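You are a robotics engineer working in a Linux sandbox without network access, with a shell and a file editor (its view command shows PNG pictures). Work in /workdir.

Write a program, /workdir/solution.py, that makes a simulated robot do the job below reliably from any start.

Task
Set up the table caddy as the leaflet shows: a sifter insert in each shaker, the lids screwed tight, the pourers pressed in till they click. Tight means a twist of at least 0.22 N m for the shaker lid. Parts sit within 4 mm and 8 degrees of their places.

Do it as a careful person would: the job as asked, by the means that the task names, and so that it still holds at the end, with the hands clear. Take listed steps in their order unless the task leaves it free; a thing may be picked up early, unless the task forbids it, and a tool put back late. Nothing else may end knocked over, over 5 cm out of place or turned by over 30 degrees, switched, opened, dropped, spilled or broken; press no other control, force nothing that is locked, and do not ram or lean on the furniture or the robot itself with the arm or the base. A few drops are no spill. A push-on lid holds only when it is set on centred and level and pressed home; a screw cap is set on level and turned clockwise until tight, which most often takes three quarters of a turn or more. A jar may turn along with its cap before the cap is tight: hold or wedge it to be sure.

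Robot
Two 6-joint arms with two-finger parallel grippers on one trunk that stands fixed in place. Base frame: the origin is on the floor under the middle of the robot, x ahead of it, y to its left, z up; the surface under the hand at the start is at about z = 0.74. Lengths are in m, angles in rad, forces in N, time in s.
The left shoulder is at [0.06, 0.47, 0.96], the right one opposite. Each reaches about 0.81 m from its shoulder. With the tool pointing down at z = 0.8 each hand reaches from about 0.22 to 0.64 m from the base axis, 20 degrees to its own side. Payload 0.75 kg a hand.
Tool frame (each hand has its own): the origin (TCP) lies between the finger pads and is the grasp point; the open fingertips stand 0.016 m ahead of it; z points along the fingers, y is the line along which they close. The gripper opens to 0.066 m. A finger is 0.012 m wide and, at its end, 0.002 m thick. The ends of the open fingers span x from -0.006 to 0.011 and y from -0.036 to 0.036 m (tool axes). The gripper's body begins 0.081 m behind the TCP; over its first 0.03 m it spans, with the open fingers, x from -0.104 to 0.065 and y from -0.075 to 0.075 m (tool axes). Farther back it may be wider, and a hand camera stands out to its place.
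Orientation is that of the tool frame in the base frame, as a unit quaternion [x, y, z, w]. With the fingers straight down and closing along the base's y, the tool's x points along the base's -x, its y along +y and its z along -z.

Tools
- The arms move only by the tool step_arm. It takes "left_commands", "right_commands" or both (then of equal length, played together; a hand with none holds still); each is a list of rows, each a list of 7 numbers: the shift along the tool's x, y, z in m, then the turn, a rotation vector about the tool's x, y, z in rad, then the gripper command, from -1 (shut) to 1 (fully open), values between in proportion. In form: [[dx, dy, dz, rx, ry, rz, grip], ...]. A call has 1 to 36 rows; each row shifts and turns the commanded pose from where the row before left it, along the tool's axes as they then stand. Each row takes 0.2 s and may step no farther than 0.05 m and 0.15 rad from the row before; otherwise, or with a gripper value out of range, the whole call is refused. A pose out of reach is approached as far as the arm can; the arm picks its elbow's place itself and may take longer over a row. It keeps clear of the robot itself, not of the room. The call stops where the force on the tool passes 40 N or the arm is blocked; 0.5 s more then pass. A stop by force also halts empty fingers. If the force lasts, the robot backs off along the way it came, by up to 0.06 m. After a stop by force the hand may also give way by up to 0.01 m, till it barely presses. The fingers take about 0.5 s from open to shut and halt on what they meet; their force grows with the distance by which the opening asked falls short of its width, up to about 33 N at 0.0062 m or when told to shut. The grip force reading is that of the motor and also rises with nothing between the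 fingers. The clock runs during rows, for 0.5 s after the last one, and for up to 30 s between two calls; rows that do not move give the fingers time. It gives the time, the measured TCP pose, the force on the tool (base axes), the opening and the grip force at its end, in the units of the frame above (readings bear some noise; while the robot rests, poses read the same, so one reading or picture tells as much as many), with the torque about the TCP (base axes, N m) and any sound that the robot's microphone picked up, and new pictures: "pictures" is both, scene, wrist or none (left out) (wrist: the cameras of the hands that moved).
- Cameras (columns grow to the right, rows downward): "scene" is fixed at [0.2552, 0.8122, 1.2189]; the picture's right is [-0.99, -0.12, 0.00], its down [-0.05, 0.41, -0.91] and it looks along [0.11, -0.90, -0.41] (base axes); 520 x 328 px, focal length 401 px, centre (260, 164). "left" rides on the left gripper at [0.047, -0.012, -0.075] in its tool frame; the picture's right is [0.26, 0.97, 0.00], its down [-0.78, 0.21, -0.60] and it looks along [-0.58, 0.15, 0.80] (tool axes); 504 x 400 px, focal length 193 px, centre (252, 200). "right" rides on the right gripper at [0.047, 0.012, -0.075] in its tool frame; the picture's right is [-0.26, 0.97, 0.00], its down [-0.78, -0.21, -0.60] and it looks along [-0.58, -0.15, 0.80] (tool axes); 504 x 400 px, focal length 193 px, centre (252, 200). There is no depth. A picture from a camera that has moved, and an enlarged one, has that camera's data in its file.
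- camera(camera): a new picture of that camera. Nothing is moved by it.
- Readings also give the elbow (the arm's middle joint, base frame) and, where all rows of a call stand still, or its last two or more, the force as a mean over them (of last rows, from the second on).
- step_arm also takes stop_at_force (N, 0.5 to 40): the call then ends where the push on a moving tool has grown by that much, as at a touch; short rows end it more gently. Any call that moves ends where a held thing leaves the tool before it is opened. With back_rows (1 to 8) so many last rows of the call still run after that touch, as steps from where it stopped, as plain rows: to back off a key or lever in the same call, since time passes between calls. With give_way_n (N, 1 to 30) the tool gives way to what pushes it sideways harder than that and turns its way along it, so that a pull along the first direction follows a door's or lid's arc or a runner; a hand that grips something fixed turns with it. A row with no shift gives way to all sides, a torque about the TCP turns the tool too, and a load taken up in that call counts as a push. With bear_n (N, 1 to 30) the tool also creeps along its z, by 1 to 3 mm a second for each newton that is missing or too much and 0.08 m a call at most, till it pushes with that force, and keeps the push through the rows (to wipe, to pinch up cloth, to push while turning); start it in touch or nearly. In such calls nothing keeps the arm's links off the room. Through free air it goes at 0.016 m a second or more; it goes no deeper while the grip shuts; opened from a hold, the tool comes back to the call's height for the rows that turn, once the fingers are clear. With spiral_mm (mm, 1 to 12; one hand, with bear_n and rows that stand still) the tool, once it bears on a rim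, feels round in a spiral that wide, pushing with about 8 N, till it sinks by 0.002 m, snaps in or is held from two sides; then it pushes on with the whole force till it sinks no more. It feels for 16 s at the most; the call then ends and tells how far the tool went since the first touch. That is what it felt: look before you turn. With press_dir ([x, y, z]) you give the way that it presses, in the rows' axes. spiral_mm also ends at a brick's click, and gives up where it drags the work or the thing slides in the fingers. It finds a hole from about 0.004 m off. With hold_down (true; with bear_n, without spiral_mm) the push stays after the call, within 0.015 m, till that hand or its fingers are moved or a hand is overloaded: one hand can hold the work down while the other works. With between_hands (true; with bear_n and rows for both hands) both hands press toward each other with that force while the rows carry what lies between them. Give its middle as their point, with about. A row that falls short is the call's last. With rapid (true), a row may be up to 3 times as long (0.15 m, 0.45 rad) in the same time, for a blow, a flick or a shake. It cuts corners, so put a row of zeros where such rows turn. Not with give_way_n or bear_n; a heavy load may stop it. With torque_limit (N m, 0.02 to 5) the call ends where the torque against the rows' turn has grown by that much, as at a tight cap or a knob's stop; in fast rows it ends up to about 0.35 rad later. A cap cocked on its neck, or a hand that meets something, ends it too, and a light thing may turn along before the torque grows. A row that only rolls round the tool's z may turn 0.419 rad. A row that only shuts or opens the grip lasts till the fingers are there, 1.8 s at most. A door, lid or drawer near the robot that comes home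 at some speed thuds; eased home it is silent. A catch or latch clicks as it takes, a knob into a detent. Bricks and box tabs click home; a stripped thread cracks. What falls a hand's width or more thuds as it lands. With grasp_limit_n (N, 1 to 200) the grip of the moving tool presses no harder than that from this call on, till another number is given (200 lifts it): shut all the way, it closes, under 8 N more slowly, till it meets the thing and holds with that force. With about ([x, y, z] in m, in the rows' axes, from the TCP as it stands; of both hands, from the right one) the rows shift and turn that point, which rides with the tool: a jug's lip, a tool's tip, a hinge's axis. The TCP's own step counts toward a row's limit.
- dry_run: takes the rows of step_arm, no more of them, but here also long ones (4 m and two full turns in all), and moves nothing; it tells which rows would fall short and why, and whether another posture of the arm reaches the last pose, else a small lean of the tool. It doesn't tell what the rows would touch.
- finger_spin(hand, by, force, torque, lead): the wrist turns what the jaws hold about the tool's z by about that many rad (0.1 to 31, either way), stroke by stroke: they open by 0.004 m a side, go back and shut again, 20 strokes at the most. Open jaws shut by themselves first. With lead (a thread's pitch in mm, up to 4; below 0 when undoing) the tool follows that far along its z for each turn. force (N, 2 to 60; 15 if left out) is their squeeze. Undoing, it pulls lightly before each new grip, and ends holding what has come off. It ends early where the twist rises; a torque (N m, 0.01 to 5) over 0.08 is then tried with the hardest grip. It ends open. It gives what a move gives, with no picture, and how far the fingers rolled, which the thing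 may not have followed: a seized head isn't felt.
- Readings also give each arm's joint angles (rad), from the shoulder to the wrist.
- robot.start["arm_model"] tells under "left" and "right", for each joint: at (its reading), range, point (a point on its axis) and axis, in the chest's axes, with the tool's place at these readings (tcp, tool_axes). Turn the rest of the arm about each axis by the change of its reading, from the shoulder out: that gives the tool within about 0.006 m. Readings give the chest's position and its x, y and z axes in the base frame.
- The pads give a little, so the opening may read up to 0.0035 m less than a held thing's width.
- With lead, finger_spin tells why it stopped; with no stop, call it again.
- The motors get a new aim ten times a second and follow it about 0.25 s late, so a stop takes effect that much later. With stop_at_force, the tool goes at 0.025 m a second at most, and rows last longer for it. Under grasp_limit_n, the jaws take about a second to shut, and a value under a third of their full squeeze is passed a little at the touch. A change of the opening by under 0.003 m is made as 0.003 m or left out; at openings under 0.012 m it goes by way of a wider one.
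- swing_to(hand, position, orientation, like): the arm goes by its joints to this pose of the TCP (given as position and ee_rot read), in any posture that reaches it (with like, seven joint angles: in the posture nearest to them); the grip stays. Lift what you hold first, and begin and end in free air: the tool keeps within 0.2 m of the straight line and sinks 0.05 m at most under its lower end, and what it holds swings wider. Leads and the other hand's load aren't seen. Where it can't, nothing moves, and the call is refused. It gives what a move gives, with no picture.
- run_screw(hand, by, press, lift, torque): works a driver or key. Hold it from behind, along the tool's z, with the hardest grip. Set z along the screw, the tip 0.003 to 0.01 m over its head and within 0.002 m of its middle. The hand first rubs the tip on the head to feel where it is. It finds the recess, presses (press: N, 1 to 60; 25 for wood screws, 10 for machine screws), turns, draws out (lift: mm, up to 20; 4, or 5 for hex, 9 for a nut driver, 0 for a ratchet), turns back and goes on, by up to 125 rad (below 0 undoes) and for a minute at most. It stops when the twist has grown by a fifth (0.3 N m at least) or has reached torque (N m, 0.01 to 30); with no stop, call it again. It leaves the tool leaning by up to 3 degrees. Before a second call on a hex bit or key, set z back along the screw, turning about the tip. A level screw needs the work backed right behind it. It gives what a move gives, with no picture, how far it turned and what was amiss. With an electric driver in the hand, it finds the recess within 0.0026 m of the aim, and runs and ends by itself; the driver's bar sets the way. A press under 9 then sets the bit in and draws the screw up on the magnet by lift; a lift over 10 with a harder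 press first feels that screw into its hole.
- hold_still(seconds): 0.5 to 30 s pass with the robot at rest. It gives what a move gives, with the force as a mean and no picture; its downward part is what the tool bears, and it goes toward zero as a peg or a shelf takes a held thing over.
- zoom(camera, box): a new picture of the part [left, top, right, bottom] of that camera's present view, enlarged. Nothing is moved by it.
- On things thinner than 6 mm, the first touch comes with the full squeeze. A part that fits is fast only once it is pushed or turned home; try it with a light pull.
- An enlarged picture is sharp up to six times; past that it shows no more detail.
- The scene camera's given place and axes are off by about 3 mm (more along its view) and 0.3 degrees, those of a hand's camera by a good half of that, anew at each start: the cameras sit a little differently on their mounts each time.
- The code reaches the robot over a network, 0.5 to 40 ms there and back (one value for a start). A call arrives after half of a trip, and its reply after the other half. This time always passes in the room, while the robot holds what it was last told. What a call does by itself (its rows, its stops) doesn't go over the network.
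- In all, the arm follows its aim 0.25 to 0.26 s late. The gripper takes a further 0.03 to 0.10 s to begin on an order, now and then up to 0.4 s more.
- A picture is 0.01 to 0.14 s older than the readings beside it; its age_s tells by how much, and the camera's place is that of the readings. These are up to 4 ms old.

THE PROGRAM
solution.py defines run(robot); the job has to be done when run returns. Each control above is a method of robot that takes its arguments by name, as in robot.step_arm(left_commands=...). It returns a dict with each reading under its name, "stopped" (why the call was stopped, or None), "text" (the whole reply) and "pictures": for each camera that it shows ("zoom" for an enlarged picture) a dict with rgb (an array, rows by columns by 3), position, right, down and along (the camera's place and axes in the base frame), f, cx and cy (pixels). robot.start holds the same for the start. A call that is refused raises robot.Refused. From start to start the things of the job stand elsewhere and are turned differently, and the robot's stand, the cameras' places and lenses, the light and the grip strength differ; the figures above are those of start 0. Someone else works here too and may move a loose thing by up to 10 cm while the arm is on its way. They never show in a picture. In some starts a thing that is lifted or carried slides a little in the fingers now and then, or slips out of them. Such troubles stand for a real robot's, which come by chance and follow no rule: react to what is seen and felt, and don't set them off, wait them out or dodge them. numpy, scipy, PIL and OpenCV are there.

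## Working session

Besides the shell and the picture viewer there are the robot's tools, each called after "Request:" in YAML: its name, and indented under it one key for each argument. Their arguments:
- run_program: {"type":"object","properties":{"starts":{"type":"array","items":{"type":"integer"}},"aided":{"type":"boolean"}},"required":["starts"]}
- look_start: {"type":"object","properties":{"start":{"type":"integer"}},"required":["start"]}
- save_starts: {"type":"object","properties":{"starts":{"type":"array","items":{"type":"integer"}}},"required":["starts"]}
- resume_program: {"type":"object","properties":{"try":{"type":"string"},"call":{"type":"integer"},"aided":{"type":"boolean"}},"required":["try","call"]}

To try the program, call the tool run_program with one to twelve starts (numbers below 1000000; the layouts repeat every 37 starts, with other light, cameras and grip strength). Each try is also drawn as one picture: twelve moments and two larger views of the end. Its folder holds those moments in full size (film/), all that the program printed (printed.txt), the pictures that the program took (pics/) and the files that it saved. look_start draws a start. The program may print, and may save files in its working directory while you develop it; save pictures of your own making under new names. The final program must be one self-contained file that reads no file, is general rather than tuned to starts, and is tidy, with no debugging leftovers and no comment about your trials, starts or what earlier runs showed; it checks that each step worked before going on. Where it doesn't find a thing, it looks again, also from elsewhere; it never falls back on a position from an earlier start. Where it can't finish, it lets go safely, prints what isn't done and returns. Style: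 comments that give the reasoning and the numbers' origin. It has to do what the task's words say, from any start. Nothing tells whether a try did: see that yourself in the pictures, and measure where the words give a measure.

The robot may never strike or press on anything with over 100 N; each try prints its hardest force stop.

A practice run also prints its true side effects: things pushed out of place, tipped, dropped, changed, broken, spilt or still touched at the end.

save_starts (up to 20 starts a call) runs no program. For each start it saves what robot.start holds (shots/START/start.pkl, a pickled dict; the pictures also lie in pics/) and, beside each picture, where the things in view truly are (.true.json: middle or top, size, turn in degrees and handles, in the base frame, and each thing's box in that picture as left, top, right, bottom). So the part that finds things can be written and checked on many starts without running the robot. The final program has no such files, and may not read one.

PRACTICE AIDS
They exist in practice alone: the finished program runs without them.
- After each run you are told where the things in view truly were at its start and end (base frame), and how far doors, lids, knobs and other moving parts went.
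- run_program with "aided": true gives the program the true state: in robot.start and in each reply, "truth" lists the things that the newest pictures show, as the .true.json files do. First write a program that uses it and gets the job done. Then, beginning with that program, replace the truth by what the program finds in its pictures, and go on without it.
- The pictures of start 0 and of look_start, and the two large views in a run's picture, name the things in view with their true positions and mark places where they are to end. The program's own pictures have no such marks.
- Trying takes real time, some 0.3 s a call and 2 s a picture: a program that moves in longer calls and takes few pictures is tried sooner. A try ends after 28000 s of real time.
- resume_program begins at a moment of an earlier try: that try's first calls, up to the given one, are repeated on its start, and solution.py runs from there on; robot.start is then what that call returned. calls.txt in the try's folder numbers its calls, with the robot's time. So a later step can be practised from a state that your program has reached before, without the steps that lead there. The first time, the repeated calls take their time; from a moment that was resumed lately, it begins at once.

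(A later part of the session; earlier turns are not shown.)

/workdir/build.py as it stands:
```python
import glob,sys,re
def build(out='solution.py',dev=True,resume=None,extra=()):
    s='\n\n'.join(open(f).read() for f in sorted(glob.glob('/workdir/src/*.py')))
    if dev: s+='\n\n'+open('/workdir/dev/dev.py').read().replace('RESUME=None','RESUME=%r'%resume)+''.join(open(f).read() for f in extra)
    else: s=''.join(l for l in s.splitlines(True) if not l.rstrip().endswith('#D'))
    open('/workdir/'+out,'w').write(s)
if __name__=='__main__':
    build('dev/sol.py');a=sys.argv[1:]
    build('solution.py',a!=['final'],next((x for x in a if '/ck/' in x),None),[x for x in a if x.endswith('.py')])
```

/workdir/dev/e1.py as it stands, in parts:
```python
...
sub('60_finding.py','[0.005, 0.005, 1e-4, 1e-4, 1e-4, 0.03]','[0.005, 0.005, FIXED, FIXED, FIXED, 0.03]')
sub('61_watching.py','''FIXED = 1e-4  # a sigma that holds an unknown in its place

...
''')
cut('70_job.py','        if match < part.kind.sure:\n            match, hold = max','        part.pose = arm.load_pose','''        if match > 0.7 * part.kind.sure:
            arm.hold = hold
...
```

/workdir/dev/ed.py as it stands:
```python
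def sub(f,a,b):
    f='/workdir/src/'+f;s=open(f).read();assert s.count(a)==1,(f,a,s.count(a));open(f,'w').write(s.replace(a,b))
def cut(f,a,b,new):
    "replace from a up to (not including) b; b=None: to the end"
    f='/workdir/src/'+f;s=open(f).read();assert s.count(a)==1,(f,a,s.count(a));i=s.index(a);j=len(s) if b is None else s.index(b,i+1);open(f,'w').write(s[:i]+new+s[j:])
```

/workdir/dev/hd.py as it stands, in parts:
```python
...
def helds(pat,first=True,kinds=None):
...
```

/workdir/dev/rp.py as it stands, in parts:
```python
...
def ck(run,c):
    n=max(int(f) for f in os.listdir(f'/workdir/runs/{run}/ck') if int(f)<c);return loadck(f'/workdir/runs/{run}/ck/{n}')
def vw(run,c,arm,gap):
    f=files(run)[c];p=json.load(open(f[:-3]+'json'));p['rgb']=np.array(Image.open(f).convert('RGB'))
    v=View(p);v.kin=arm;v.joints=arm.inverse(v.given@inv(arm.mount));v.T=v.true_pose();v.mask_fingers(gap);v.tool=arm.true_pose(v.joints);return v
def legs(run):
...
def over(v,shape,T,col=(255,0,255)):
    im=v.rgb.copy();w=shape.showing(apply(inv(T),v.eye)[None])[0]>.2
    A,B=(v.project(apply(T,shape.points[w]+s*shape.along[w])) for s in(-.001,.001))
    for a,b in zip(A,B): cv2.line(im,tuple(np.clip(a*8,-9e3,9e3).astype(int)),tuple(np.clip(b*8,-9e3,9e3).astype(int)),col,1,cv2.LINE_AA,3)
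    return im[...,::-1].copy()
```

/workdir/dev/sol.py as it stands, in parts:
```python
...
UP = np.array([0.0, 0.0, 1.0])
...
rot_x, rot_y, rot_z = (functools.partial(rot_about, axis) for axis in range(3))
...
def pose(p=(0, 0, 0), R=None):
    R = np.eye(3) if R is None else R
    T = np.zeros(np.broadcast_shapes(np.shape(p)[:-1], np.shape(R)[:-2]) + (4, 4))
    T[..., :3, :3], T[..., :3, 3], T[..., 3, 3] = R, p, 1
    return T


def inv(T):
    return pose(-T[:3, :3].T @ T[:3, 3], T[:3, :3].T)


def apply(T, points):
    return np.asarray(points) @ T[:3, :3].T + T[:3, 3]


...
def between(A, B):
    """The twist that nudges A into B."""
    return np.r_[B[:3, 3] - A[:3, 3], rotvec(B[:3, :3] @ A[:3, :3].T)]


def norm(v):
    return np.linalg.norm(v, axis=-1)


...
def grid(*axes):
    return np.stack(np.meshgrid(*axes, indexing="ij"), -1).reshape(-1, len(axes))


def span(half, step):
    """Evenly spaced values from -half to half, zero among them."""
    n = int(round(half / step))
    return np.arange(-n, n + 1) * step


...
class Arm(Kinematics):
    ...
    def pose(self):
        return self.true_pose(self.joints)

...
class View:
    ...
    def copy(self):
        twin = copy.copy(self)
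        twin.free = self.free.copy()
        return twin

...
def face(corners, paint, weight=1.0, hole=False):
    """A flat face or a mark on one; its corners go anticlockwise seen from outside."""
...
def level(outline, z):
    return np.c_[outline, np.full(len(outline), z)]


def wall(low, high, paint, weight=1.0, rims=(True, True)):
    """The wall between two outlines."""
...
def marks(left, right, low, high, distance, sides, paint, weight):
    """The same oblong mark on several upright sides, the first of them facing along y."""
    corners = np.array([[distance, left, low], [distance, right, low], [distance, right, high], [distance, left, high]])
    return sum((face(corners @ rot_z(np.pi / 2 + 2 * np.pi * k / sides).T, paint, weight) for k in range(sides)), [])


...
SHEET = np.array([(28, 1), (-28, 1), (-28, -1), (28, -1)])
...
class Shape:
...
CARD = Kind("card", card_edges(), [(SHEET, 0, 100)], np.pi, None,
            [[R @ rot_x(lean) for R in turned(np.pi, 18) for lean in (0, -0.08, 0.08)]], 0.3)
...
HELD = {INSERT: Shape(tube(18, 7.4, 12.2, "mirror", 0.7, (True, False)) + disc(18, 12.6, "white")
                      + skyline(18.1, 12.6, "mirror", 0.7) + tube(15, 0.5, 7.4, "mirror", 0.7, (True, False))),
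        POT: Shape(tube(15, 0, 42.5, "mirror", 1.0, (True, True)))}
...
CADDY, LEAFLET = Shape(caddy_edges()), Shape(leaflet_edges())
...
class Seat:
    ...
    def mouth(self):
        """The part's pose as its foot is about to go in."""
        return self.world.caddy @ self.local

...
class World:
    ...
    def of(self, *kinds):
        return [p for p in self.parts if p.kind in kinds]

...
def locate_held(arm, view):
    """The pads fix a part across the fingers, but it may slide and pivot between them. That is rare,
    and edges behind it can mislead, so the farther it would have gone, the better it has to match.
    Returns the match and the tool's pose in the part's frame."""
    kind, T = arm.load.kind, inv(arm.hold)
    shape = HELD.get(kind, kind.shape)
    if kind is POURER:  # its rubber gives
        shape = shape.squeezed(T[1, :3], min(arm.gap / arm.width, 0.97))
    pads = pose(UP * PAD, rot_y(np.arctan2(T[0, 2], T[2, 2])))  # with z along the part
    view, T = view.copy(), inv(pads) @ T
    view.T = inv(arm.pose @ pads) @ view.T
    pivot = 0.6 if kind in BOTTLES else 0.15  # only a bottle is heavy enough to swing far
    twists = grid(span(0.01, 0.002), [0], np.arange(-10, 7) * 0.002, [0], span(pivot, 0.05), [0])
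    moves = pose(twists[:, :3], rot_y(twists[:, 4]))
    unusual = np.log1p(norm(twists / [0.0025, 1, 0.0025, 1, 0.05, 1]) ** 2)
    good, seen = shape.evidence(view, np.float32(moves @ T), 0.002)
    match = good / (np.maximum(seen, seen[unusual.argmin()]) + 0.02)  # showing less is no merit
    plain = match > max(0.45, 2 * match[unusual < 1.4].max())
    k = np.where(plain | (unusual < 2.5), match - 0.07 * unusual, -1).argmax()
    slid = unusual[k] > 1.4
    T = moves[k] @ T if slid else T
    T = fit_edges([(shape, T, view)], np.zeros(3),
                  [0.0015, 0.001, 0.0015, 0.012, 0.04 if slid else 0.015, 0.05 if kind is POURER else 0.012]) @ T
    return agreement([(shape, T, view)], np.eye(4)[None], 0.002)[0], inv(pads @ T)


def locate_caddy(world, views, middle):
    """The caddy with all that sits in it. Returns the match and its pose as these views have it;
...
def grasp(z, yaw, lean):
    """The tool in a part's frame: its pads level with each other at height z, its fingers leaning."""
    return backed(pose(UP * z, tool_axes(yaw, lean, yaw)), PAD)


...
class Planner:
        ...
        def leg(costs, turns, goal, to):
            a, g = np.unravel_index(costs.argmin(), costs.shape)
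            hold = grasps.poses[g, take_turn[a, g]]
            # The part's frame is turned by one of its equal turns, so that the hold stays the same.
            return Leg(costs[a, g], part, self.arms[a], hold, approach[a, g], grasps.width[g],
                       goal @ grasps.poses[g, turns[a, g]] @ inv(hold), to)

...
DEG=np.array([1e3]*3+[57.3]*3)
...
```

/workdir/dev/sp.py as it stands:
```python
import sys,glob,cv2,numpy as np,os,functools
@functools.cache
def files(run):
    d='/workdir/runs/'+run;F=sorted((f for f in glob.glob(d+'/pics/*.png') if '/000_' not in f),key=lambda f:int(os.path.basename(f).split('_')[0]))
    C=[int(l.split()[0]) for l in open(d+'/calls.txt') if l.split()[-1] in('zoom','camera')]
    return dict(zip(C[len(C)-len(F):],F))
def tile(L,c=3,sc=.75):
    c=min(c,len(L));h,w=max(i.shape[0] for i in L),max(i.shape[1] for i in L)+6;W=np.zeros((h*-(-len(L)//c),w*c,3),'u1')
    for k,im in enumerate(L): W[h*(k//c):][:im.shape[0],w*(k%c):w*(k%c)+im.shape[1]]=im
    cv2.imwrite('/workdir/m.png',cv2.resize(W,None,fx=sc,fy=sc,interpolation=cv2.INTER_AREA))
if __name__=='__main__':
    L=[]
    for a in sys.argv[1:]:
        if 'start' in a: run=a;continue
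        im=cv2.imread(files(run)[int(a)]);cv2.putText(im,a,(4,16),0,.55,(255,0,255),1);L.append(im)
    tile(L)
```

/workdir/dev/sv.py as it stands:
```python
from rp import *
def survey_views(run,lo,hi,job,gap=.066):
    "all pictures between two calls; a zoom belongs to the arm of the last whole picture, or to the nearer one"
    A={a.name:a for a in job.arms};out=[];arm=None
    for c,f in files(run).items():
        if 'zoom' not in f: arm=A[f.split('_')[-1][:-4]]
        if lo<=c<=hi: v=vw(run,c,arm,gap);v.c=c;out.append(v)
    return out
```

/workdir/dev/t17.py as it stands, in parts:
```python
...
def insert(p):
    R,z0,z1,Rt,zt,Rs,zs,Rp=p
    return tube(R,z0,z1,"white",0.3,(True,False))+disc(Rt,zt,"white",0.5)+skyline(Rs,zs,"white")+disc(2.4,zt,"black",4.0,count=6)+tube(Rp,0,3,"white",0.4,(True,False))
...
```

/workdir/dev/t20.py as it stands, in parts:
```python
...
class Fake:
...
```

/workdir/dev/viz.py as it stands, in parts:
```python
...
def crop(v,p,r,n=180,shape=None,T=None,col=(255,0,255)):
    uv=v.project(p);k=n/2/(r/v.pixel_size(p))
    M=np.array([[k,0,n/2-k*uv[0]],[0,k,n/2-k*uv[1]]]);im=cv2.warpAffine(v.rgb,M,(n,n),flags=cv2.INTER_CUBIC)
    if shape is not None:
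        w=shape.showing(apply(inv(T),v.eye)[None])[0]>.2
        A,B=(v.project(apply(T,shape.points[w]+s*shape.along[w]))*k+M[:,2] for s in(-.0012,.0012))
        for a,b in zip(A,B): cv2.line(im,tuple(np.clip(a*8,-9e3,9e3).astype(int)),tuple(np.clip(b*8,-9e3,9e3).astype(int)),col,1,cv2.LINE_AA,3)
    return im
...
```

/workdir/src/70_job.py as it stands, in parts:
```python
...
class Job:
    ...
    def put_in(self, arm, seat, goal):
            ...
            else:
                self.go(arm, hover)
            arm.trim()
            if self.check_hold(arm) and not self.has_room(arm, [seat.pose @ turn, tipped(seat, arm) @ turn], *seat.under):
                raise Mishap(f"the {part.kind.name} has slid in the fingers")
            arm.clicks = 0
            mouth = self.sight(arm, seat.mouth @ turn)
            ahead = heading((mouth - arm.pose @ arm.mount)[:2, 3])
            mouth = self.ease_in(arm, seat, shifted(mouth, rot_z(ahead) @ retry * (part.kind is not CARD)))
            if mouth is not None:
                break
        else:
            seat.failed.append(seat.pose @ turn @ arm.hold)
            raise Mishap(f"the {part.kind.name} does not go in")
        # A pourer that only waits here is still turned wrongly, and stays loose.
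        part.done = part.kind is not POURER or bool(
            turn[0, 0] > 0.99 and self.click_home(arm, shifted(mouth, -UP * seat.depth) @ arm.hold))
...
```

View /workdir/m.png

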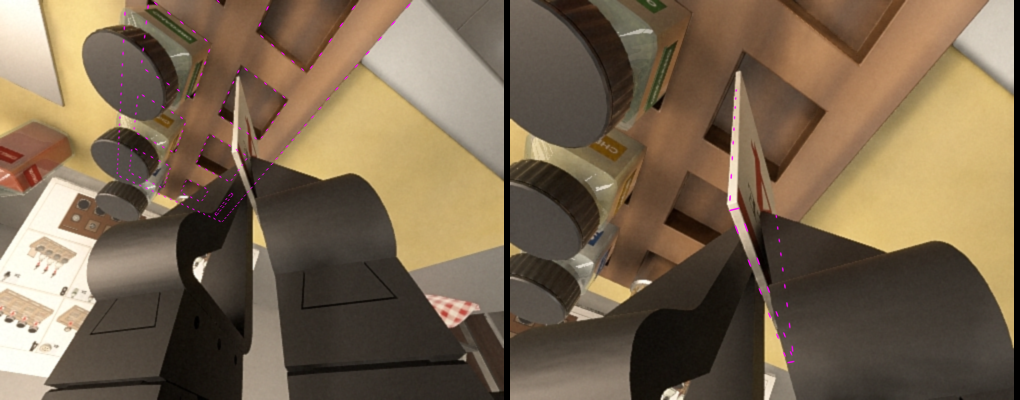

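```bash
cd /workdir/dev;  export OMP_NUM_THREADS=1 OPENBLAS_NUM_THREADS=1; cat > t73.py <<'EOF'
from sv import *
run='047_start168';leg=[l for l in legs(run) if l['kind'] is CARD][1];job=ck(run,leg['c']+1);W=job.world;A=job.arms[leg['arm']=='right'];L=[]
seat=W.steps[4][0]
for e in [e for e in leg['ev'] if e[1]=='caddy'][:1]:
    v=vw(run,e[0],A,.001);m,C=locate_caddy(W,[v],seat.mouth[:3,3]);L.append(over(v,CADDY,C))
card=W.of(CARD)[0]
for c in (1046,1051,1059):
    c=max(k for k in files(run) if k<=c);v=vw(run,c,A,.026);L.append(over(v,CARD.shape,card.pose))
for e in [e for e in leg['ev'] if e[1]=='held'][:2]:
    v=vw(run,e[0],A,.001);h=grasp(leg['z'],0,leg['lean']);m,h2=locate_held(Fake(v,CARD,h,.001,.002),v)
    im=over(v,CARD.shape,v.tool@inv(h));v.rgb=im[...,::-1].copy();L.append(over(v,CARD.shape,v.tool@inv(h2),(0,255,0)))
tile(L,3,1)
EOF
python3 t73.py
```

```text
Traceback (most recent call last):
  File "/workdir/dev/t73.py", line 10, in <module>
    v=vw(run,e[0],A,.001);h=grasp(leg['z'],0,leg['lean']);m,h2=locate_held(Fake(v,CARD,h,.001,.002),v)
                                                                           ^^^^
NameError: name 'Fake' is not defined. Did you mean: 'face'?
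```

View /workdir/m.png

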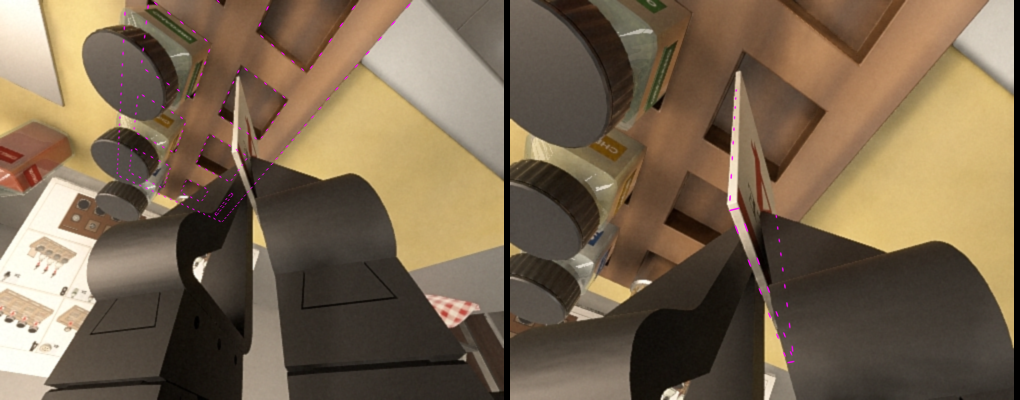

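```bash
cd /workdir/dev;  export OMP_NUM_THREADS=1 OPENBLAS_NUM_THREADS=1; sed -i 's/^from rp import \*/from hd import */' sv.py; python3 t73.py && echo ok
```

```text
ok
```

View /workdir/m.png

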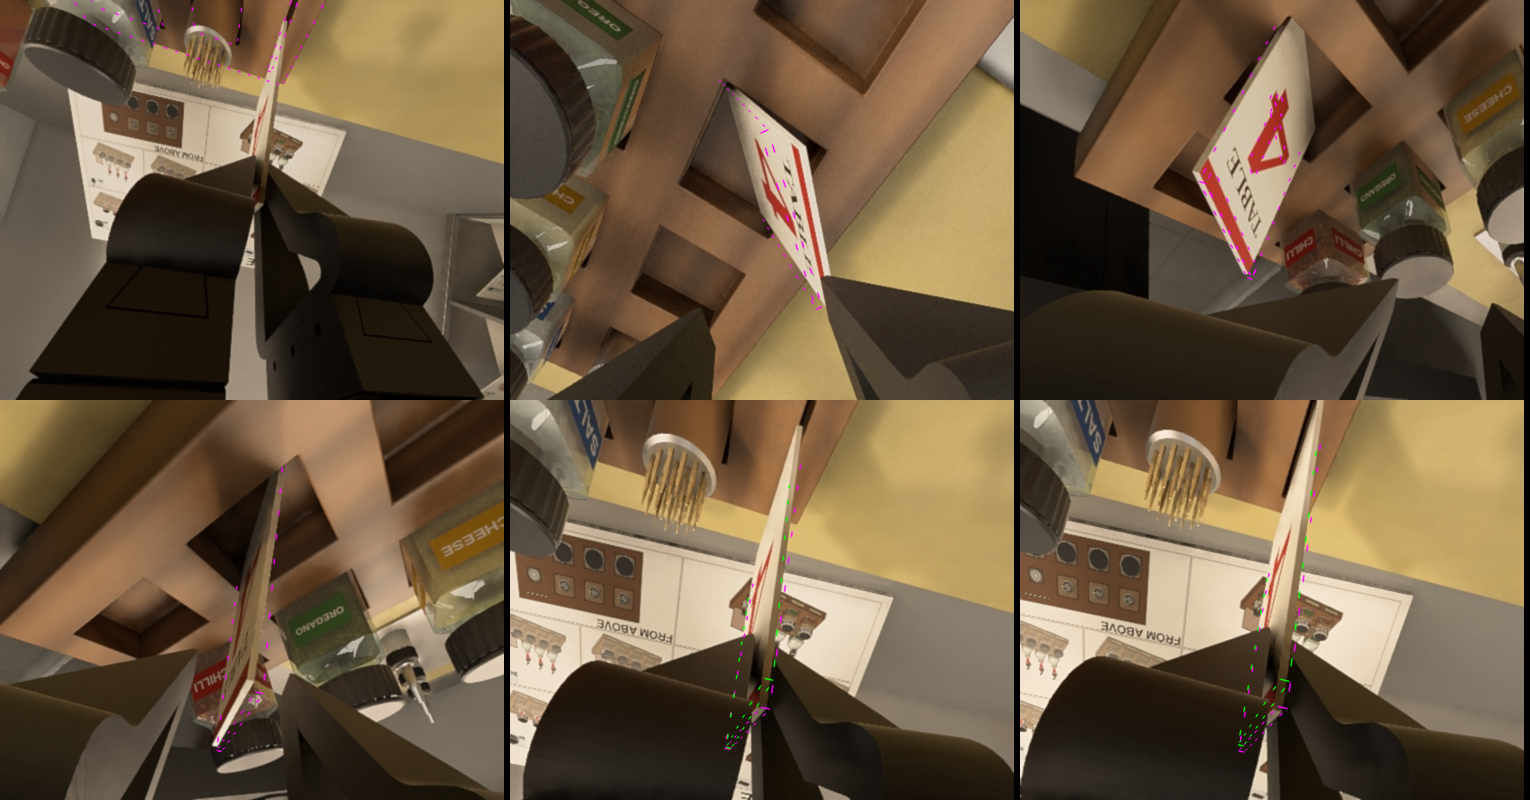

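```bash
cd /workdir/dev;  export OMP_NUM_THREADS=1 OPENBLAS_NUM_THREADS=1; cat > t74.py <<'EOF'
from sv import *
import sol,pickle
H=[]
for h in helds('042,043,047',True,['card']):
    n=sum(e[1]=='held' for e in h['leg']['ev']);d=sum(e[1]=='dip' for e in h['leg']['ev']);h['n']=(n,d,h['leg']['seat']);H.append(h)
full=Shape(wall(level(SHEET,0),level(SHEET,100),"mirror",0.7,(True,False))+face(level(SHEET,100),"paper",.5)+marks(-28,28,93.2,100,1,2,"red",1.)+marks(3.3,11.5,29.5,72,1,2,"red",1.)+marks(-15.5,15.5,37,43.5,1,2,"red",1.))
L=[]
for h in H:
    o=[]
    for sh in (CARD.shape,full):
        sol.HELD[CARD]=sh;m,hold=locate_held(Fake(h['v'],CARD,h['hold'],h['gap'],h['w']),h['v']);d=between(inv(h['hold']),inv(hold))*DEG
        o+=[round(float(m),2),d[[0,2,4]].round(1)]
    print(h['run'][-3:],h['leg']['arm'][0],h['leg']['z'],h['leg']['lean'],h['n'],*o)
    T=h['v'].tool@inv(h['hold']);im=crop(h['v'],apply(T,[0,0,.05]),.065,260,full,T)[...,::-1].copy();cv2.putText(im,h['run'][-3:],(2,12),0,.45,(0,255,0),1);L.append(im)
tile(L[-24:],6,1)
EOF
python3 t74.py
```

```text
135 r 0.075 0.6 (1, 3, 'card') 0.57 [ 0. -0. -0.] 0.69 [ 0.5 -0.1  0.1]
136 r 0.075 0.45 (1, 3, 'card') 0.58 [ 0.1 -0.   0. ] 0.7 [ 1.9 -0.3  0.5]
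137 r 0.075 0.3 (1, 7, 'card') 0.66 [-0.3  0.1 -0.1] 0.63 [1.8 0.  0.5]
138 r 0.075 0.45 (1, 3, 'card') 0.61 [-0.  0.  0.] 0.67 [-0.3  0.1 -0. ]
139 r 0.075 0.45 (1, 2, 'card') 0.58 [ 0.4 -0.2  0. ] 0.64 [ 1.  -0.3  0.2]
140 r 0.075 0.3 (1, 2, 'card') 0.68 [ 0.2 -0.1  0. ] 0.73 [ 1.  -0.1  0.2]
141 r 0.075 0.3 (1, 2, 'card') 0.62 [-0.9  0.3 -0. ] 0.71 [1.2 0.1 0.6]
142 r 0.075 0.3 (1, 2, 'card') 0.54 [-0.1  0.  -0. ] 0.61 [ 1.5 -0.1  0.4]
143 r 0.075 0.3 (1, 2, 'card') 0.64 [ 0.2 -0.1  0.1] 0.68 [ 1.  -0.1  0.3]
144 r 0.075 0.6 (1, 2, 'card') 0.56 [-0.3  0.2 -0.1] 0.71 [ 0.8 -0.1  0.2]
145 r 0.075 0.3 (1, 2, 'card') 0.65 [-0.3  0.1  0. ] 0.68 [-0.4  0.1  0. ]
146 r 0.075 0.3 (1, 2, 'card') 0.65 [ 0.3 -0.1  0.1] 0.71 [ 1.6 -0.2  0.4]
147 r 0.075 0.3 (1, 2, 'card') 0.72 [ 0.3 -0.1 -0. ] 0.77 [-1.   0.  -0.3]
148 r 0.075 0.3 (1, 2, 'card') 0.63 [ 0.  -0.   0.1] 0.55 [-0.1 -0.   0. ]
149 r 0.075 0.3 (1, 2, 'card') 0.69 [ 0.1 -0.   0.1] 0.71 [-0.5  0.  -0. ]
150 r 0.075 0.6 (1, 0, 'None') 0.59 [ 0.1 -0.1 -0. ] 0.68 [ 1.4 -0.4  0.3]
150 l 0.075 0.45 (1, 4, 'card') 0.55 [-8.9 -0.  -1.5] 0.51 [-6.8  5.3 -4.3]
151 r 0.075 0.6 (1, 2, 'card') 0.61 [-0.3  0.2 -0. ] 0.69 [-1.4  3.4  0.4]
152 r 0.075 0.3 (1, 2, 'card') 0.53 [-0.3  0.1 -0. ] 0.61 [ 1.9 -0.1  0.5]
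153 r 0.075 0.3 (1, 6, 'card') 0.66 [ 0.2 -0.1 -0. ] 0.72 [ 2.5 -0.3  0.6]
154 r 0.075 0.6 (2, 6, 'card') 0.56 [-0.  0. -0.] 0.62 [ 2.2 -0.5  0.5]
155 r 0.075 0.3 (1, 0, 'None') 0.67 [-0.  0. -0.] 0.74 [ 0.3 -0.   0.1]
155 l 0.075 0.75 (1, 3, 'card') 0.31 [-0.3  0.2 -0.1] 0.43 [-0.9  0.8 -0.2]
156 r 0.075 0.75 (1, 2, 'card') 0.57 [ 0.5 -0.5  0.1] 0.59 [-0.3  0.3 -0.1]
157 r 0.075 0.3 (1, 4, 'card') 0.53 [-0.1  0.  -0.1] 0.57 [-0.7  0.  -0.2]
158 r 0.075 0.6 (1, 2, 'card') 0.59 [ 0.4 -0.3  0.2] 0.69 [ 0.5 -0.3  0.2]
159 r 0.075 0.15 (1, 2, 'card') 0.66 [ 0.2 -0.3  0.1] 0.72 [ 0.3 -0.3  0.2]
160 r 0.075 0.6 (1, 2, 'card') 0.58 [ 0.4 -0.3  0.2] 0.66 [ 1.2 -0.6  0.4]
161 r 0.075 0.6 (1, 2, 'card') 0.53 [ 0. -0.  0.] 0.68 [ 0.7 -0.2  0.2]
163 r 0.075 0.3 (1, 2, 'card') 0.71 [-0.5  0.1 -0. ] 0.74 [-0.3  0.1  0. ]
164 r 0.075 0.6 (1, 2, 'card') 0.65 [ 0. -0. -0.] 0.65 [ 1.  -0.3  0.1]
165 r 0.075 0.6 (1, 3, 'card') 0.56 [-0.2  0.1 -0. ] 0.69 [-0.4  0.1 -0.1]
166 r 0.075 0.3 (1, 2, 'card') 0.68 [ 0.3 -0.1 -0. ] 0.74 [ 1.2 -0.1  0.2]
167 r 0.075 0.45 (1, 2, 'card') 0.5 [-0.3  0.1 -0.1] 0.61 [ 0.2 -0.  -0. ]
168 r 0.075 0.15 (1, 0, 'None') 0.72 [ 0.4 -0.1  0. ] 0.68 [1.4 0.1 0.2]
168 l 0.075 0.6 (6, 84, 'card') 0.66 [-9.3 10.4 -7.2] 0.73 [-9.2  6.  -4.6]
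169 r 0.075 0.3 (1, 2, 'card') 0.67 [-0.  0. -0.] 0.73 [ 0.1  0.  -0. ]
170 r 0.075 0.45 (1, 2, 'card') 0.56 [ 0.1 -0.1  0. ] 0.68 [ 2.5 -0.5  0.6]
```

View /workdir/m.png

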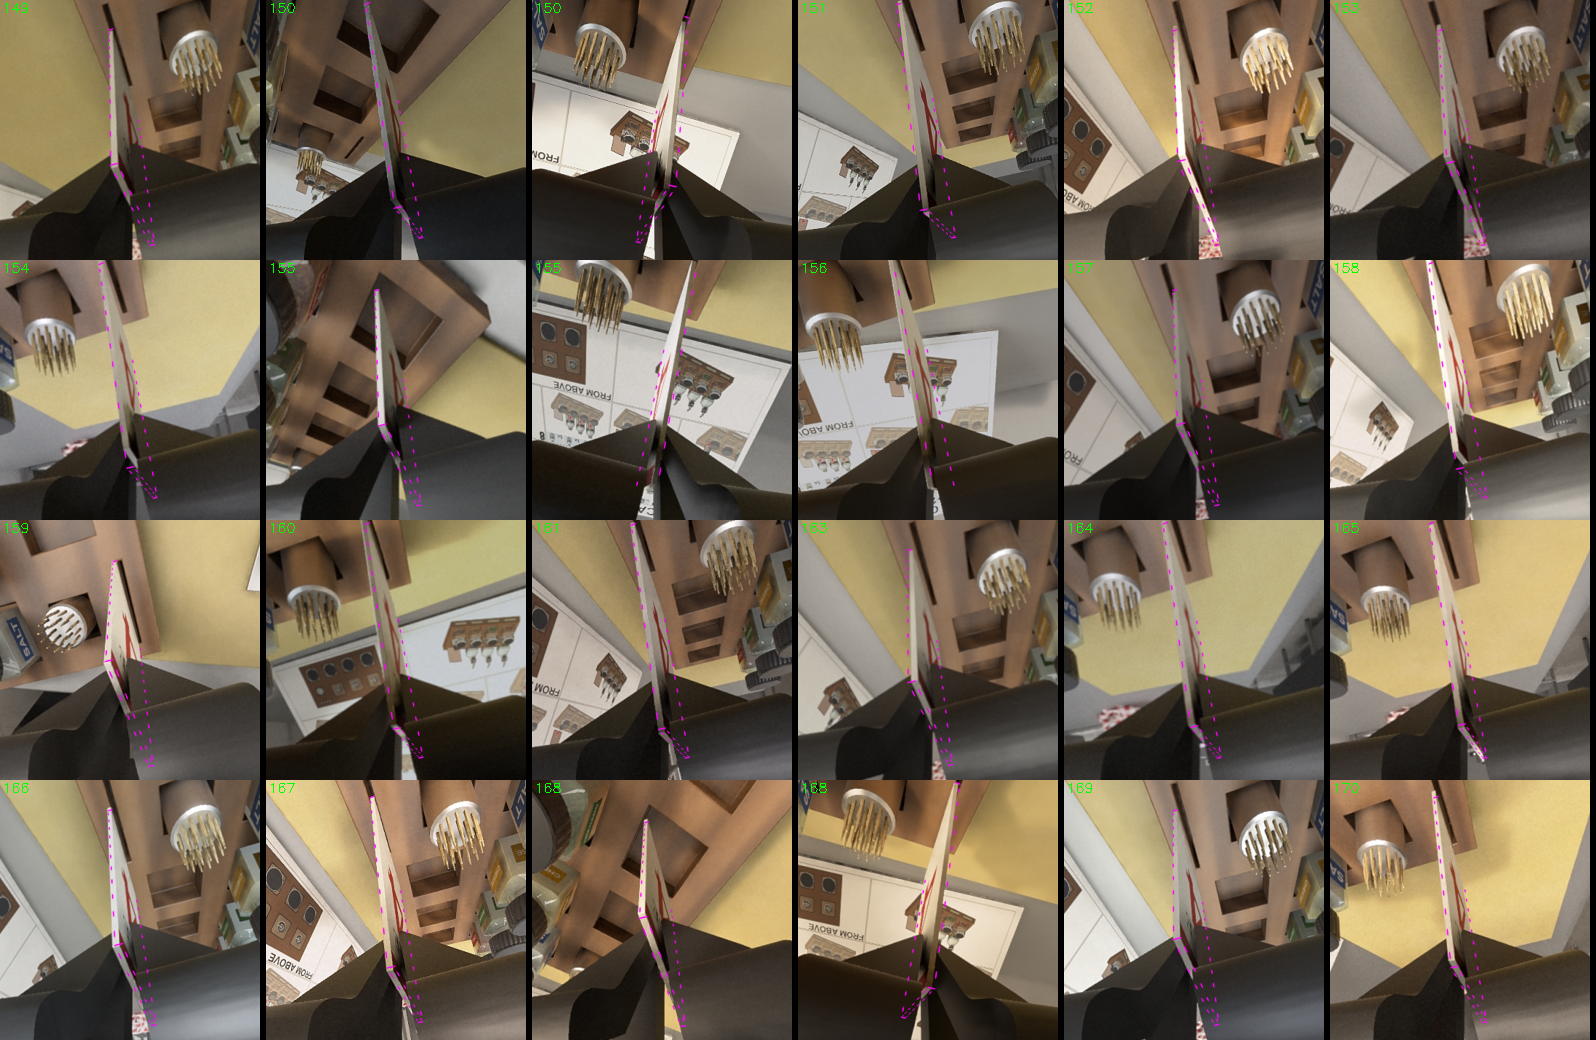

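```bash
cd /workdir;  export OMP_NUM_THREADS=1 OPENBLAS_NUM_THREADS=1; cat > /tmp/e.py <<'EOF'
import sys; sys.path.insert(0,'/workdir/dev')
from ed import *
sub('61_watching.py','''    twists = grid(span(0.01, 0.002), [0], np.arange(-10, 7) * 0.002, [0], span(pivot, 0.05), [0])
''','''    x, y, turn = span(0.01, 0.002), [0], span(pivot, 0.05)
    if kind is CARD:  # seen edge-on, a millimetre across it looks like a centimetre along it
        x, y, turn = [0], span(0.001, 0.0005), [0]
    twists = grid(x, y, np.arange(-10, 7) * 0.002, [0], turn, [0])
''')
sub('61_watching.py','''norm(twists / [0.0025, 1, 0.0025, 1, 0.05, 1])''','''norm(twists / [0.0025, 0.002, 0.0025, 1, 0.05, 1])''')
EOF
python3 /tmp/e.py; python3 build.py; cd dev; cat > t74.py <<'EOF'
from sv import *
import sol,pickle
H=list(helds('042,043,047',True,['card']))
full=Shape(wall(level(SHEET,0),level(SHEET,100),"mirror",0.7,(True,False))+face(level(SHEET,100),"paper",.5)+marks(-28,28,93.2,100,1,2,"red",1.)+marks(3.3,11.5,29.5,72,1,2,"red",1.)+marks(-15.5,15.5,37,43.5,1,2,"red",1.))
for nm,sh in (('old',CARD.shape),('full',full)):
  for dz in (0,.006,.012):
    sol.HELD[CARD]=sh;o=[]
    for h in H:
        m,hold=locate_held(Fake(h['v'],CARD,pose(-UP*dz)@h['hold'],h['gap'],h['w']),h['v']);o.append((h['hold']@inv(hold))[:3,3]*1e3)
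    o=np.array(o);print(nm,dz,'z',o[:,2].round().astype(int).tolist(),'x max',abs(o[:,0]).max().round(1))
EOF
python3 t74.py
```

```text
old 0 z [0, 0, 0, 0, 0, 0, 0, 0, 0, 0, 0, 0, 0, 0, 0, 0, 0, 0, 0, 0, 0, 0, 0, 0, 0, 0, 0, 0, 0, 0, 0, 0, 0, 0, 0, 0, 0, 0] x max 1.0
old 0.006 z [6, 6, 6, 6, 6, 6, 6, 6, 6, 6, 6, 6, 6, 6, 6, 6, 6, 6, 6, 6, 6, 6, 6, 6, 6, 6, 6, 6, 6, 6, 6, 6, 6, 6, 6, 6, 6, 6] x max 1.0
old 0.012 z [12, 12, 12, 12, 12, 12, 12, 12, 12, 12, 12, 12, 12, 12, 12, 12, 12, 12, 12, 12, 12, 12, 12, 12, 12, 12, 12, 12, 12, 12, 12, 12, 12, 12, 12, 12, 12, 12] x max 0.9
full 0 z [0, -1, -1, 0, 0, 0, -1, 0, 0, 0, 0, 0, 0, 0, 0, 0, 0, 0, 0, 0, -1, 0, 0, 0, 0, 0, 0, 0, 0, 0, 0, 0, 0, 0, 0, 0, 0, -1] x max 2.4
full 0.006 z [6, 6, 5, 5, 5, 5, 6, 6, 6, 6, 6, 5, 6, 6, 6, 6, 6, 6, 6, 5, 6, 6, 6, 6, 6, 6, 6, 6, 6, 6, 6, 5, 5, 5, 6, 6, 6, 6] x max 2.6
full 0.012 z [12, 12, 12, 11, 12, 12, 11, 12, 12, 11, 12, 11, 12, 12, 12, 11, 12, 12, 11, 12, 12, 11, 12, 12, 12, 12, 12, 12, 12, 11, 12, 12, 12, 11, 12, 12, 11, 12] x max 2.2
```

```bash
cd /workdir;  export OMP_NUM_THREADS=1 OPENBLAS_NUM_THREADS=1; cat > /tmp/e.py <<'EOF'
import sys; sys.path.insert(0,'/workdir/dev')
from ed import *
sub('61_watching.py','''    x, y, turn = span(0.01, 0.002), [0], span(pivot, 0.05)
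    if kind is CARD:  # seen edge-on, a millimetre across it looks like a centimetre along it
        x, y, turn = [0], span(0.001, 0.0005), [0]
    twists = grid(x, y, np.arange(-10, 7) * 0.002, [0], turn, [0])
''','''    twists = grid(span(0.01, 0.002), [0], np.arange(-10, 7) * 0.002, [0], span(pivot, 0.05), [0])
    if kind is CARD:  # seen edge-on, a millimetre across it would pass for a centimetre along it
        twists = np.zeros((1, 6))
''')
sub('61_watching.py','''norm(twists / [0.0025, 0.002, 0.0025, 1, 0.05, 1])''','''norm(twists / [0.0025, 1, 0.0025, 1, 0.05, 1])''')
sub('70_job.py','''rot_z(ahead) @ retry * (part.kind is not CARD)))''','''rot_z(ahead) @ (retry * ([2.5, 0, 0] if part.kind is CARD else 1))))''')
EOF
python3 /tmp/e.py; awk '$1>=1930 && $1<=2100' runs/047_start168/log.txt | grep -vE " way | dip | up " | cut -c1-150 | head -60;  echo; awk '$1>=318 && $1<=430 || $1>=520 && $1<=660' runs/047_start169/log.txt | grep -vE " way |TEXT|ck cpu" | cut -c1-150
```

```text
1930 2295  in [4.2 0.6 -2.2] [2.4, 2.4, 9.1]
1931 2297  wiggle [3.7 1.2 -2.0]
1935 2300 held 0.3155 [0.4 -0.5 0.2 -0.0 0.3 0.5] 0.023
1937 2301 caddy 0.5523 [-0.1 -0.1 0.9 -0.1 -0.7 -0.0]
1942 2307  in [5.4 1.7 -0.7] [-0.7, -0.3, 9.0]
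1943 2310  wiggle [3.1 2.2 -3.1]
1943 2310 TROUBLE the vinegar does not go in
1951 2318 held 0.4813 [-11.1 0.6 -4.9 -0.1 -2.0 -0.1] 0.023
1953 2320 down [2.2 2.3 1.3 0.4 -0.4 0.3]
1959 2325 confirm vinegar 0.2493 [-9.0 1.5 -0.0 -0.0 -0.0 1.0]
1959 2325 ck cpu 46
1959 2325 LEG vinegar right 2.752 0.0244 0.113 -0.45 [0.364 -0.169 0.815] vinegar [0.472 -0.020 0.762]
1965 2348 confirm vinegar 0.2748 [-4.0 -1.5 0.5 0.0 -0.0 -6.1]
1968 2350 confirm vinegar 0.3183 [1.0 -1.5 0.5 0.0 0.0 -4.6]
1970 2352 at [1.1 0.6 -0.7 -0.0 0.2 0.0]
1972 2354 grip 0.0129 0.0244 [0.7 1.7 1.3 0.3 -0.3 0.0]
1972 2354 TROUBLE the fingers missed the vinegar
1973 2355 !! step_arm stopped in row 1 (right hand): the held thing left the tool; the commanded pose is now the measured one None
1973 2355 TROUBLE stopped in row 1 (right hand): the held thing left the tool; the commanded pose is now the measured one
1973 2355 ck cpu 46
1973 2355 LEG vinegar right 2.833 0.0244 0.113 0.3 [0.361 -0.172 0.816] vinegar [0.472 -0.020 0.762]
1978 2363 confirm vinegar 0.2739 [2.0 -9.2 0.7 -0.0 -0.0 -4.8]
1981 2365 confirm vinegar 0.3811 [-3.1 -3.3 -1.1 -0.0 -0.0 -2.8]
1983 2367 at [-0.3 0.6 0.3 0.0 -0.2 -0.2]
1985 2369 grip 0.023 0.0244 [1.2 -1.0 -0.7 0.2 -0.2 -0.1]
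1992 2377 held 0.3274 [-0.3 -1.6 1.1 0.7 -0.8 0.2] 0.023
1994 2378 caddy 0.5593 [0.5 0.2 0.2 -0.0 -0.5 0.1]
1999 2384  in [4.4 3.2 1.4] [-11.1, -12.6, 8.9]
2000 2386  wiggle [5.9 4.5 1.6]
2004 2389 held 0.3002 [0.8 -1.3 -0.7 0.5 0.7 0.2] 0.023
2006 2390 caddy 0.5163 [0.1 0.0 0.2 -0.1 -0.6 0.1]
2011 2396  in [3.1 2.7 2.1] [-10.0, -12.2, 7.4]
2012 2398  wiggle [5.7 5.6 2.4]
2016 2402 held 0.2828 [1.6 -0.9 -1.1 0.3 1.2 -0.0] 0.023
2018 2403 caddy 0.5346 [-0.0 0.3 0.3 -0.0 -0.6 -0.0]
2023 2409  in [3.0 3.8 -0.8] [-10.5, -11.0, 6.1]
2024 2412  wiggle [5.3 6.6 -1.0]
2028 2415 held 0.254 [-1.2 0.6 0.3 -0.2 -0.5 0.3] 0.023
2030 2416 caddy 0.5112 [0.1 -0.2 0.2 -0.0 -0.6 -0.0]
2035 2422  in [4.1 3.4 -1.0] [-10.4, -11.1, 6.1]
2036 2424  wiggle [7.0 6.0 -1.6]
2040 2428 held 0.2387 [-0.5 0.3 0.7 -0.2 -0.5 -0.2] 0.023
2042 2429 caddy 0.4843 [-0.1 -0.1 0.2 -0.0 -0.6 0.0]
2047 2435  in [3.5 3.9 -0.4] [-10.0, -11.1, 6.0]
2048 2437  wiggle [5.1 6.6 -0.6]
2048 2437 TROUBLE the vinegar does not go in
2056 2445 held 0.2195 [0.3 1.9 0.7 -0.7 0.5 0.3] 0.023
2058 2448 down [0.4 1.5 1.6 0.3 -0.0 -0.1]
2061 2450 !! step_arm None thud
2064 2452 confirm vinegar 0.106 [1.5 -2.4 0.3 0.0 -0.0 -2.0]
2064 2452 TROUBLE the vinegar has moved
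2089 2482 still vinegar 0.08522
2089 2482 faint vinegar 0.7005 [0.460 -0.289 0.828]

319 285 down [-1.9 0.2 -0.6 -0.4 0.4 0.3]
325 290 confirm cheese 0.7728 [-1.6 0.1 1.0 0.0 0.0 -1.6]
325 290 LEG cheese left 1.804 0.045 0.044 0.6 [0.506 0.353 0.777] cheese [0.423 -0.049 0.762]
330 296 confirm cheese 0.6805 [-1.6 8.2 -1.7 0.0 0.0 1.7]
330 296 TROUBLE the cheese needs another grasp
330 296 LEG cheese left 3.317 0.038 0.071 -0.6 [0.503 0.361 0.776] cheese [0.423 -0.049 0.762]
336 306 confirm cheese 0.6608 [-2.7 -1.9 -1.4 0.0 0.0 -0.2]
339 308 confirm cheese 0.6031 [2.0 -0.5 -0.3 -0.0 -0.0 2.0]
341 310 at [0.0 1.5 -0.3 -0.5 -0.3 0.1]
343 313 grip 0.0364 0.038 [1.7 0.6 0.1 -0.0 -0.5 0.4]
349 323 held 0.3675 [7.4 -0.7 6.1 0.3 2.1 -0.4] 0.0361
351 324 caddy 0.6874 [0.7 -0.0 1.5 -0.7 0.2 -1.3]
353 326  dip [5.5 4.4 1.5 0.2 -0.1 0.2] 7.566
355 329  up [12.0 11.7 -9.1]
356 331  in [1.3 0.5 -11.0] [-6.9, 7.5, 2.2]
357 332  in [4.2 4.9 -22.2] [-4.6, 7.1, 4.2]
363 337 caddy 0.5509 [0.8 -0.8 3.2 -0.7 0.5 0.5]
365 338 SEATED cheese cheese 0.0949 [1.1 1.8 -5.4 6.1 3.2 -3.2]
380 369 AGAIN 0.1487 [-0.5 1.5 -5.9 2.6 1.6 0.4]
380 369 TROUBLE the cheese is not in its place
410 414 still cheese 0.1666
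410 414 faint cheese 1.977 [0.438 -0.055 0.806]
428 450 REFOUND cheese [0.437 -0.054 0.807] [0.012 -0.005 0.006] -0.0564
428 450 LEG cheese left 4.486 0.045 0.044 1.2 [0.437 -0.054 0.807] None [0.532 0.211 0.754]
521 566 caddy 0.7008 [0.6 1.5 2.0 -0.7 -0.3 -0.1]
523 568 SEATED insert chilli flakes 0.8884 [0.5 2.0 1.8 -0.0 -0.2 0.0]
523 568 LEG insert left 0.04 0.036 0.01227 0.3 [0.456 0.245 0.761] oregano [0.424 0.021 0.833]
527 575 confirm insert 0.8387 [0.6 -0.4 -0.4 -0.0 0.0 0.0]
530 578 confirm insert 0.4371 [0.1 0.0 -0.1 -0.0 0.0 0.0]
532 580 at [-0.9 -0.3 0.7 -0.0 0.0 0.0]
534 582 grip 0 0.036 [2.0 -0.8 -0.8 -0.4 -0.1 -0.2]
534 582 TROUBLE the fingers missed the insert
562 614 still insert 0.000251
562 614 faint insert 1.971 [0.523 0.226 0.760]
574 635 REFOUND insert [0.523 0.225 0.761] [0.066 -0.020 0.001] 1
574 635 LEG insert left 0.04 0.036 0.01227 0.3 [0.425 0.321 0.761] oregano [0.424 0.021 0.833]
578 638 confirm insert 0.8904 [0.8 -0.1 -1.1 -0.0 0.0 -0.0]
581 640 confirm insert 0.9305 [0.4 0.5 -1.2 -0.0 0.0 0.0]
583 643 at [-0.5 0.2 1.0 -0.2 -0.0 0.2]
585 645 grip 0.0349 0.036 [2.0 0.4 -0.4 0.2 -0.2 -0.3]
591 654 held 0.7889 [-0.1 -1.4 1.2 -0.0 0.1 -0.0] 0.0349
593 655 caddy 0.7832 [-0.3 -2.3 1.0 -0.3 0.4 0.5]
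595 657  dip [-0.7 -0.0 1.4 -0.6 -0.0 -0.0] 2.64
597 662  up [-0.7 1.7 -0.2]
598 662  in [-0.6 0.9 -5.5] [-9.9, 9.4, 4.3]
604 668 caddy 0.7695 [0.4 2.5 2.8 -0.5 0.0 -0.6]
606 669 SEATED insert oregano 0.8592 [-0.3 2.1 1.7 -6.4 -1.0 0.0]
606 669 LEG insert left 0.1971 0.036 0.01311 0.45 [0.457 0.177 0.761] cheese [0.424 -0.049 0.833]
610 672 confirm insert 0.8207 [-0.6 2.2 1.3 -0.0 0.0 0.0]
613 674 confirm insert 0.8605 [0.0 0.1 0.0 -0.0 0.0 0.0]
615 677 at [0.5 -0.8 -1.2 0.1 -0.1 -0.2]
616 678 !! step_arm stopped in row 1 (left hand): the force on the tool passed its limit at 40 N (the readings are from after the stop); the commanded
616 678 TROUBLE stopped in row 1 (left hand): the force on the tool passed its limit at 40 N (the readings are from after the stop); the commanded pos
620 682 LEG insert left 0.1971 0.036 0.01311 0.45 [0.523 0.225 0.761] cheese [0.424 -0.049 0.833]
624 689 confirm insert 0.8003 [-0.1 0.2 -0.7 -0.0 0.0 0.0]
627 691 confirm insert 0.7828 [0.7 0.4 -1.2 0.0 -0.0 0.0]
629 694 at [0.5 0.3 -0.3 0.0 0.1 -0.1]
631 696 grip 0.0349 0.036 [0.9 -0.6 0.6 -0.1 -0.2 0.1]
637 704 held 0.7465 [-0.3 -1.6 0.8 0.1 0.1 -0.1] 0.0349
639 706 caddy 0.7979 [-1.8 -1.0 2.0 -0.6 -0.1 0.2]
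641 708  dip [-1.6 -0.7 -0.6 -0.2 0.1 -0.3] 0.8073
643 712  up [-0.2 2.4 -3.9]
644 713  in [-0.3 -0.7 -5.7] [-13.2, 13.0, 1.3]
650 718 caddy 0.8052 [1.0 1.9 3.7 -0.5 -0.0 -0.3]
652 719 SEATED insert cheese 0.8466 [-0.4 1.2 1.1 0.1 -0.2 -0.0]
652 719 LEG insert left 1.766 0.036 0.01389 0.6 [0.456 0.179 0.762] salt [0.423 -0.119 0.833]
656 726 confirm insert 0 [-0.0 0.1 -0.0 0.0 0.0 -0.0]
656 726 TROUBLE the insert has moved
```

```bash
cd /workdir/dev;  export OMP_NUM_THREADS=1 OPENBLAS_NUM_THREADS=1; python3 sp.py 047_start168 1935 1951 1959 1992 2028 2056 047_start169 339 349 365 613 656 && python3 - <<'EOF'
import cv2
im=cv2.imread('/workdir/m.png');print(im.shape)
EOF
```

```text
(1200, 1148, 3)
```

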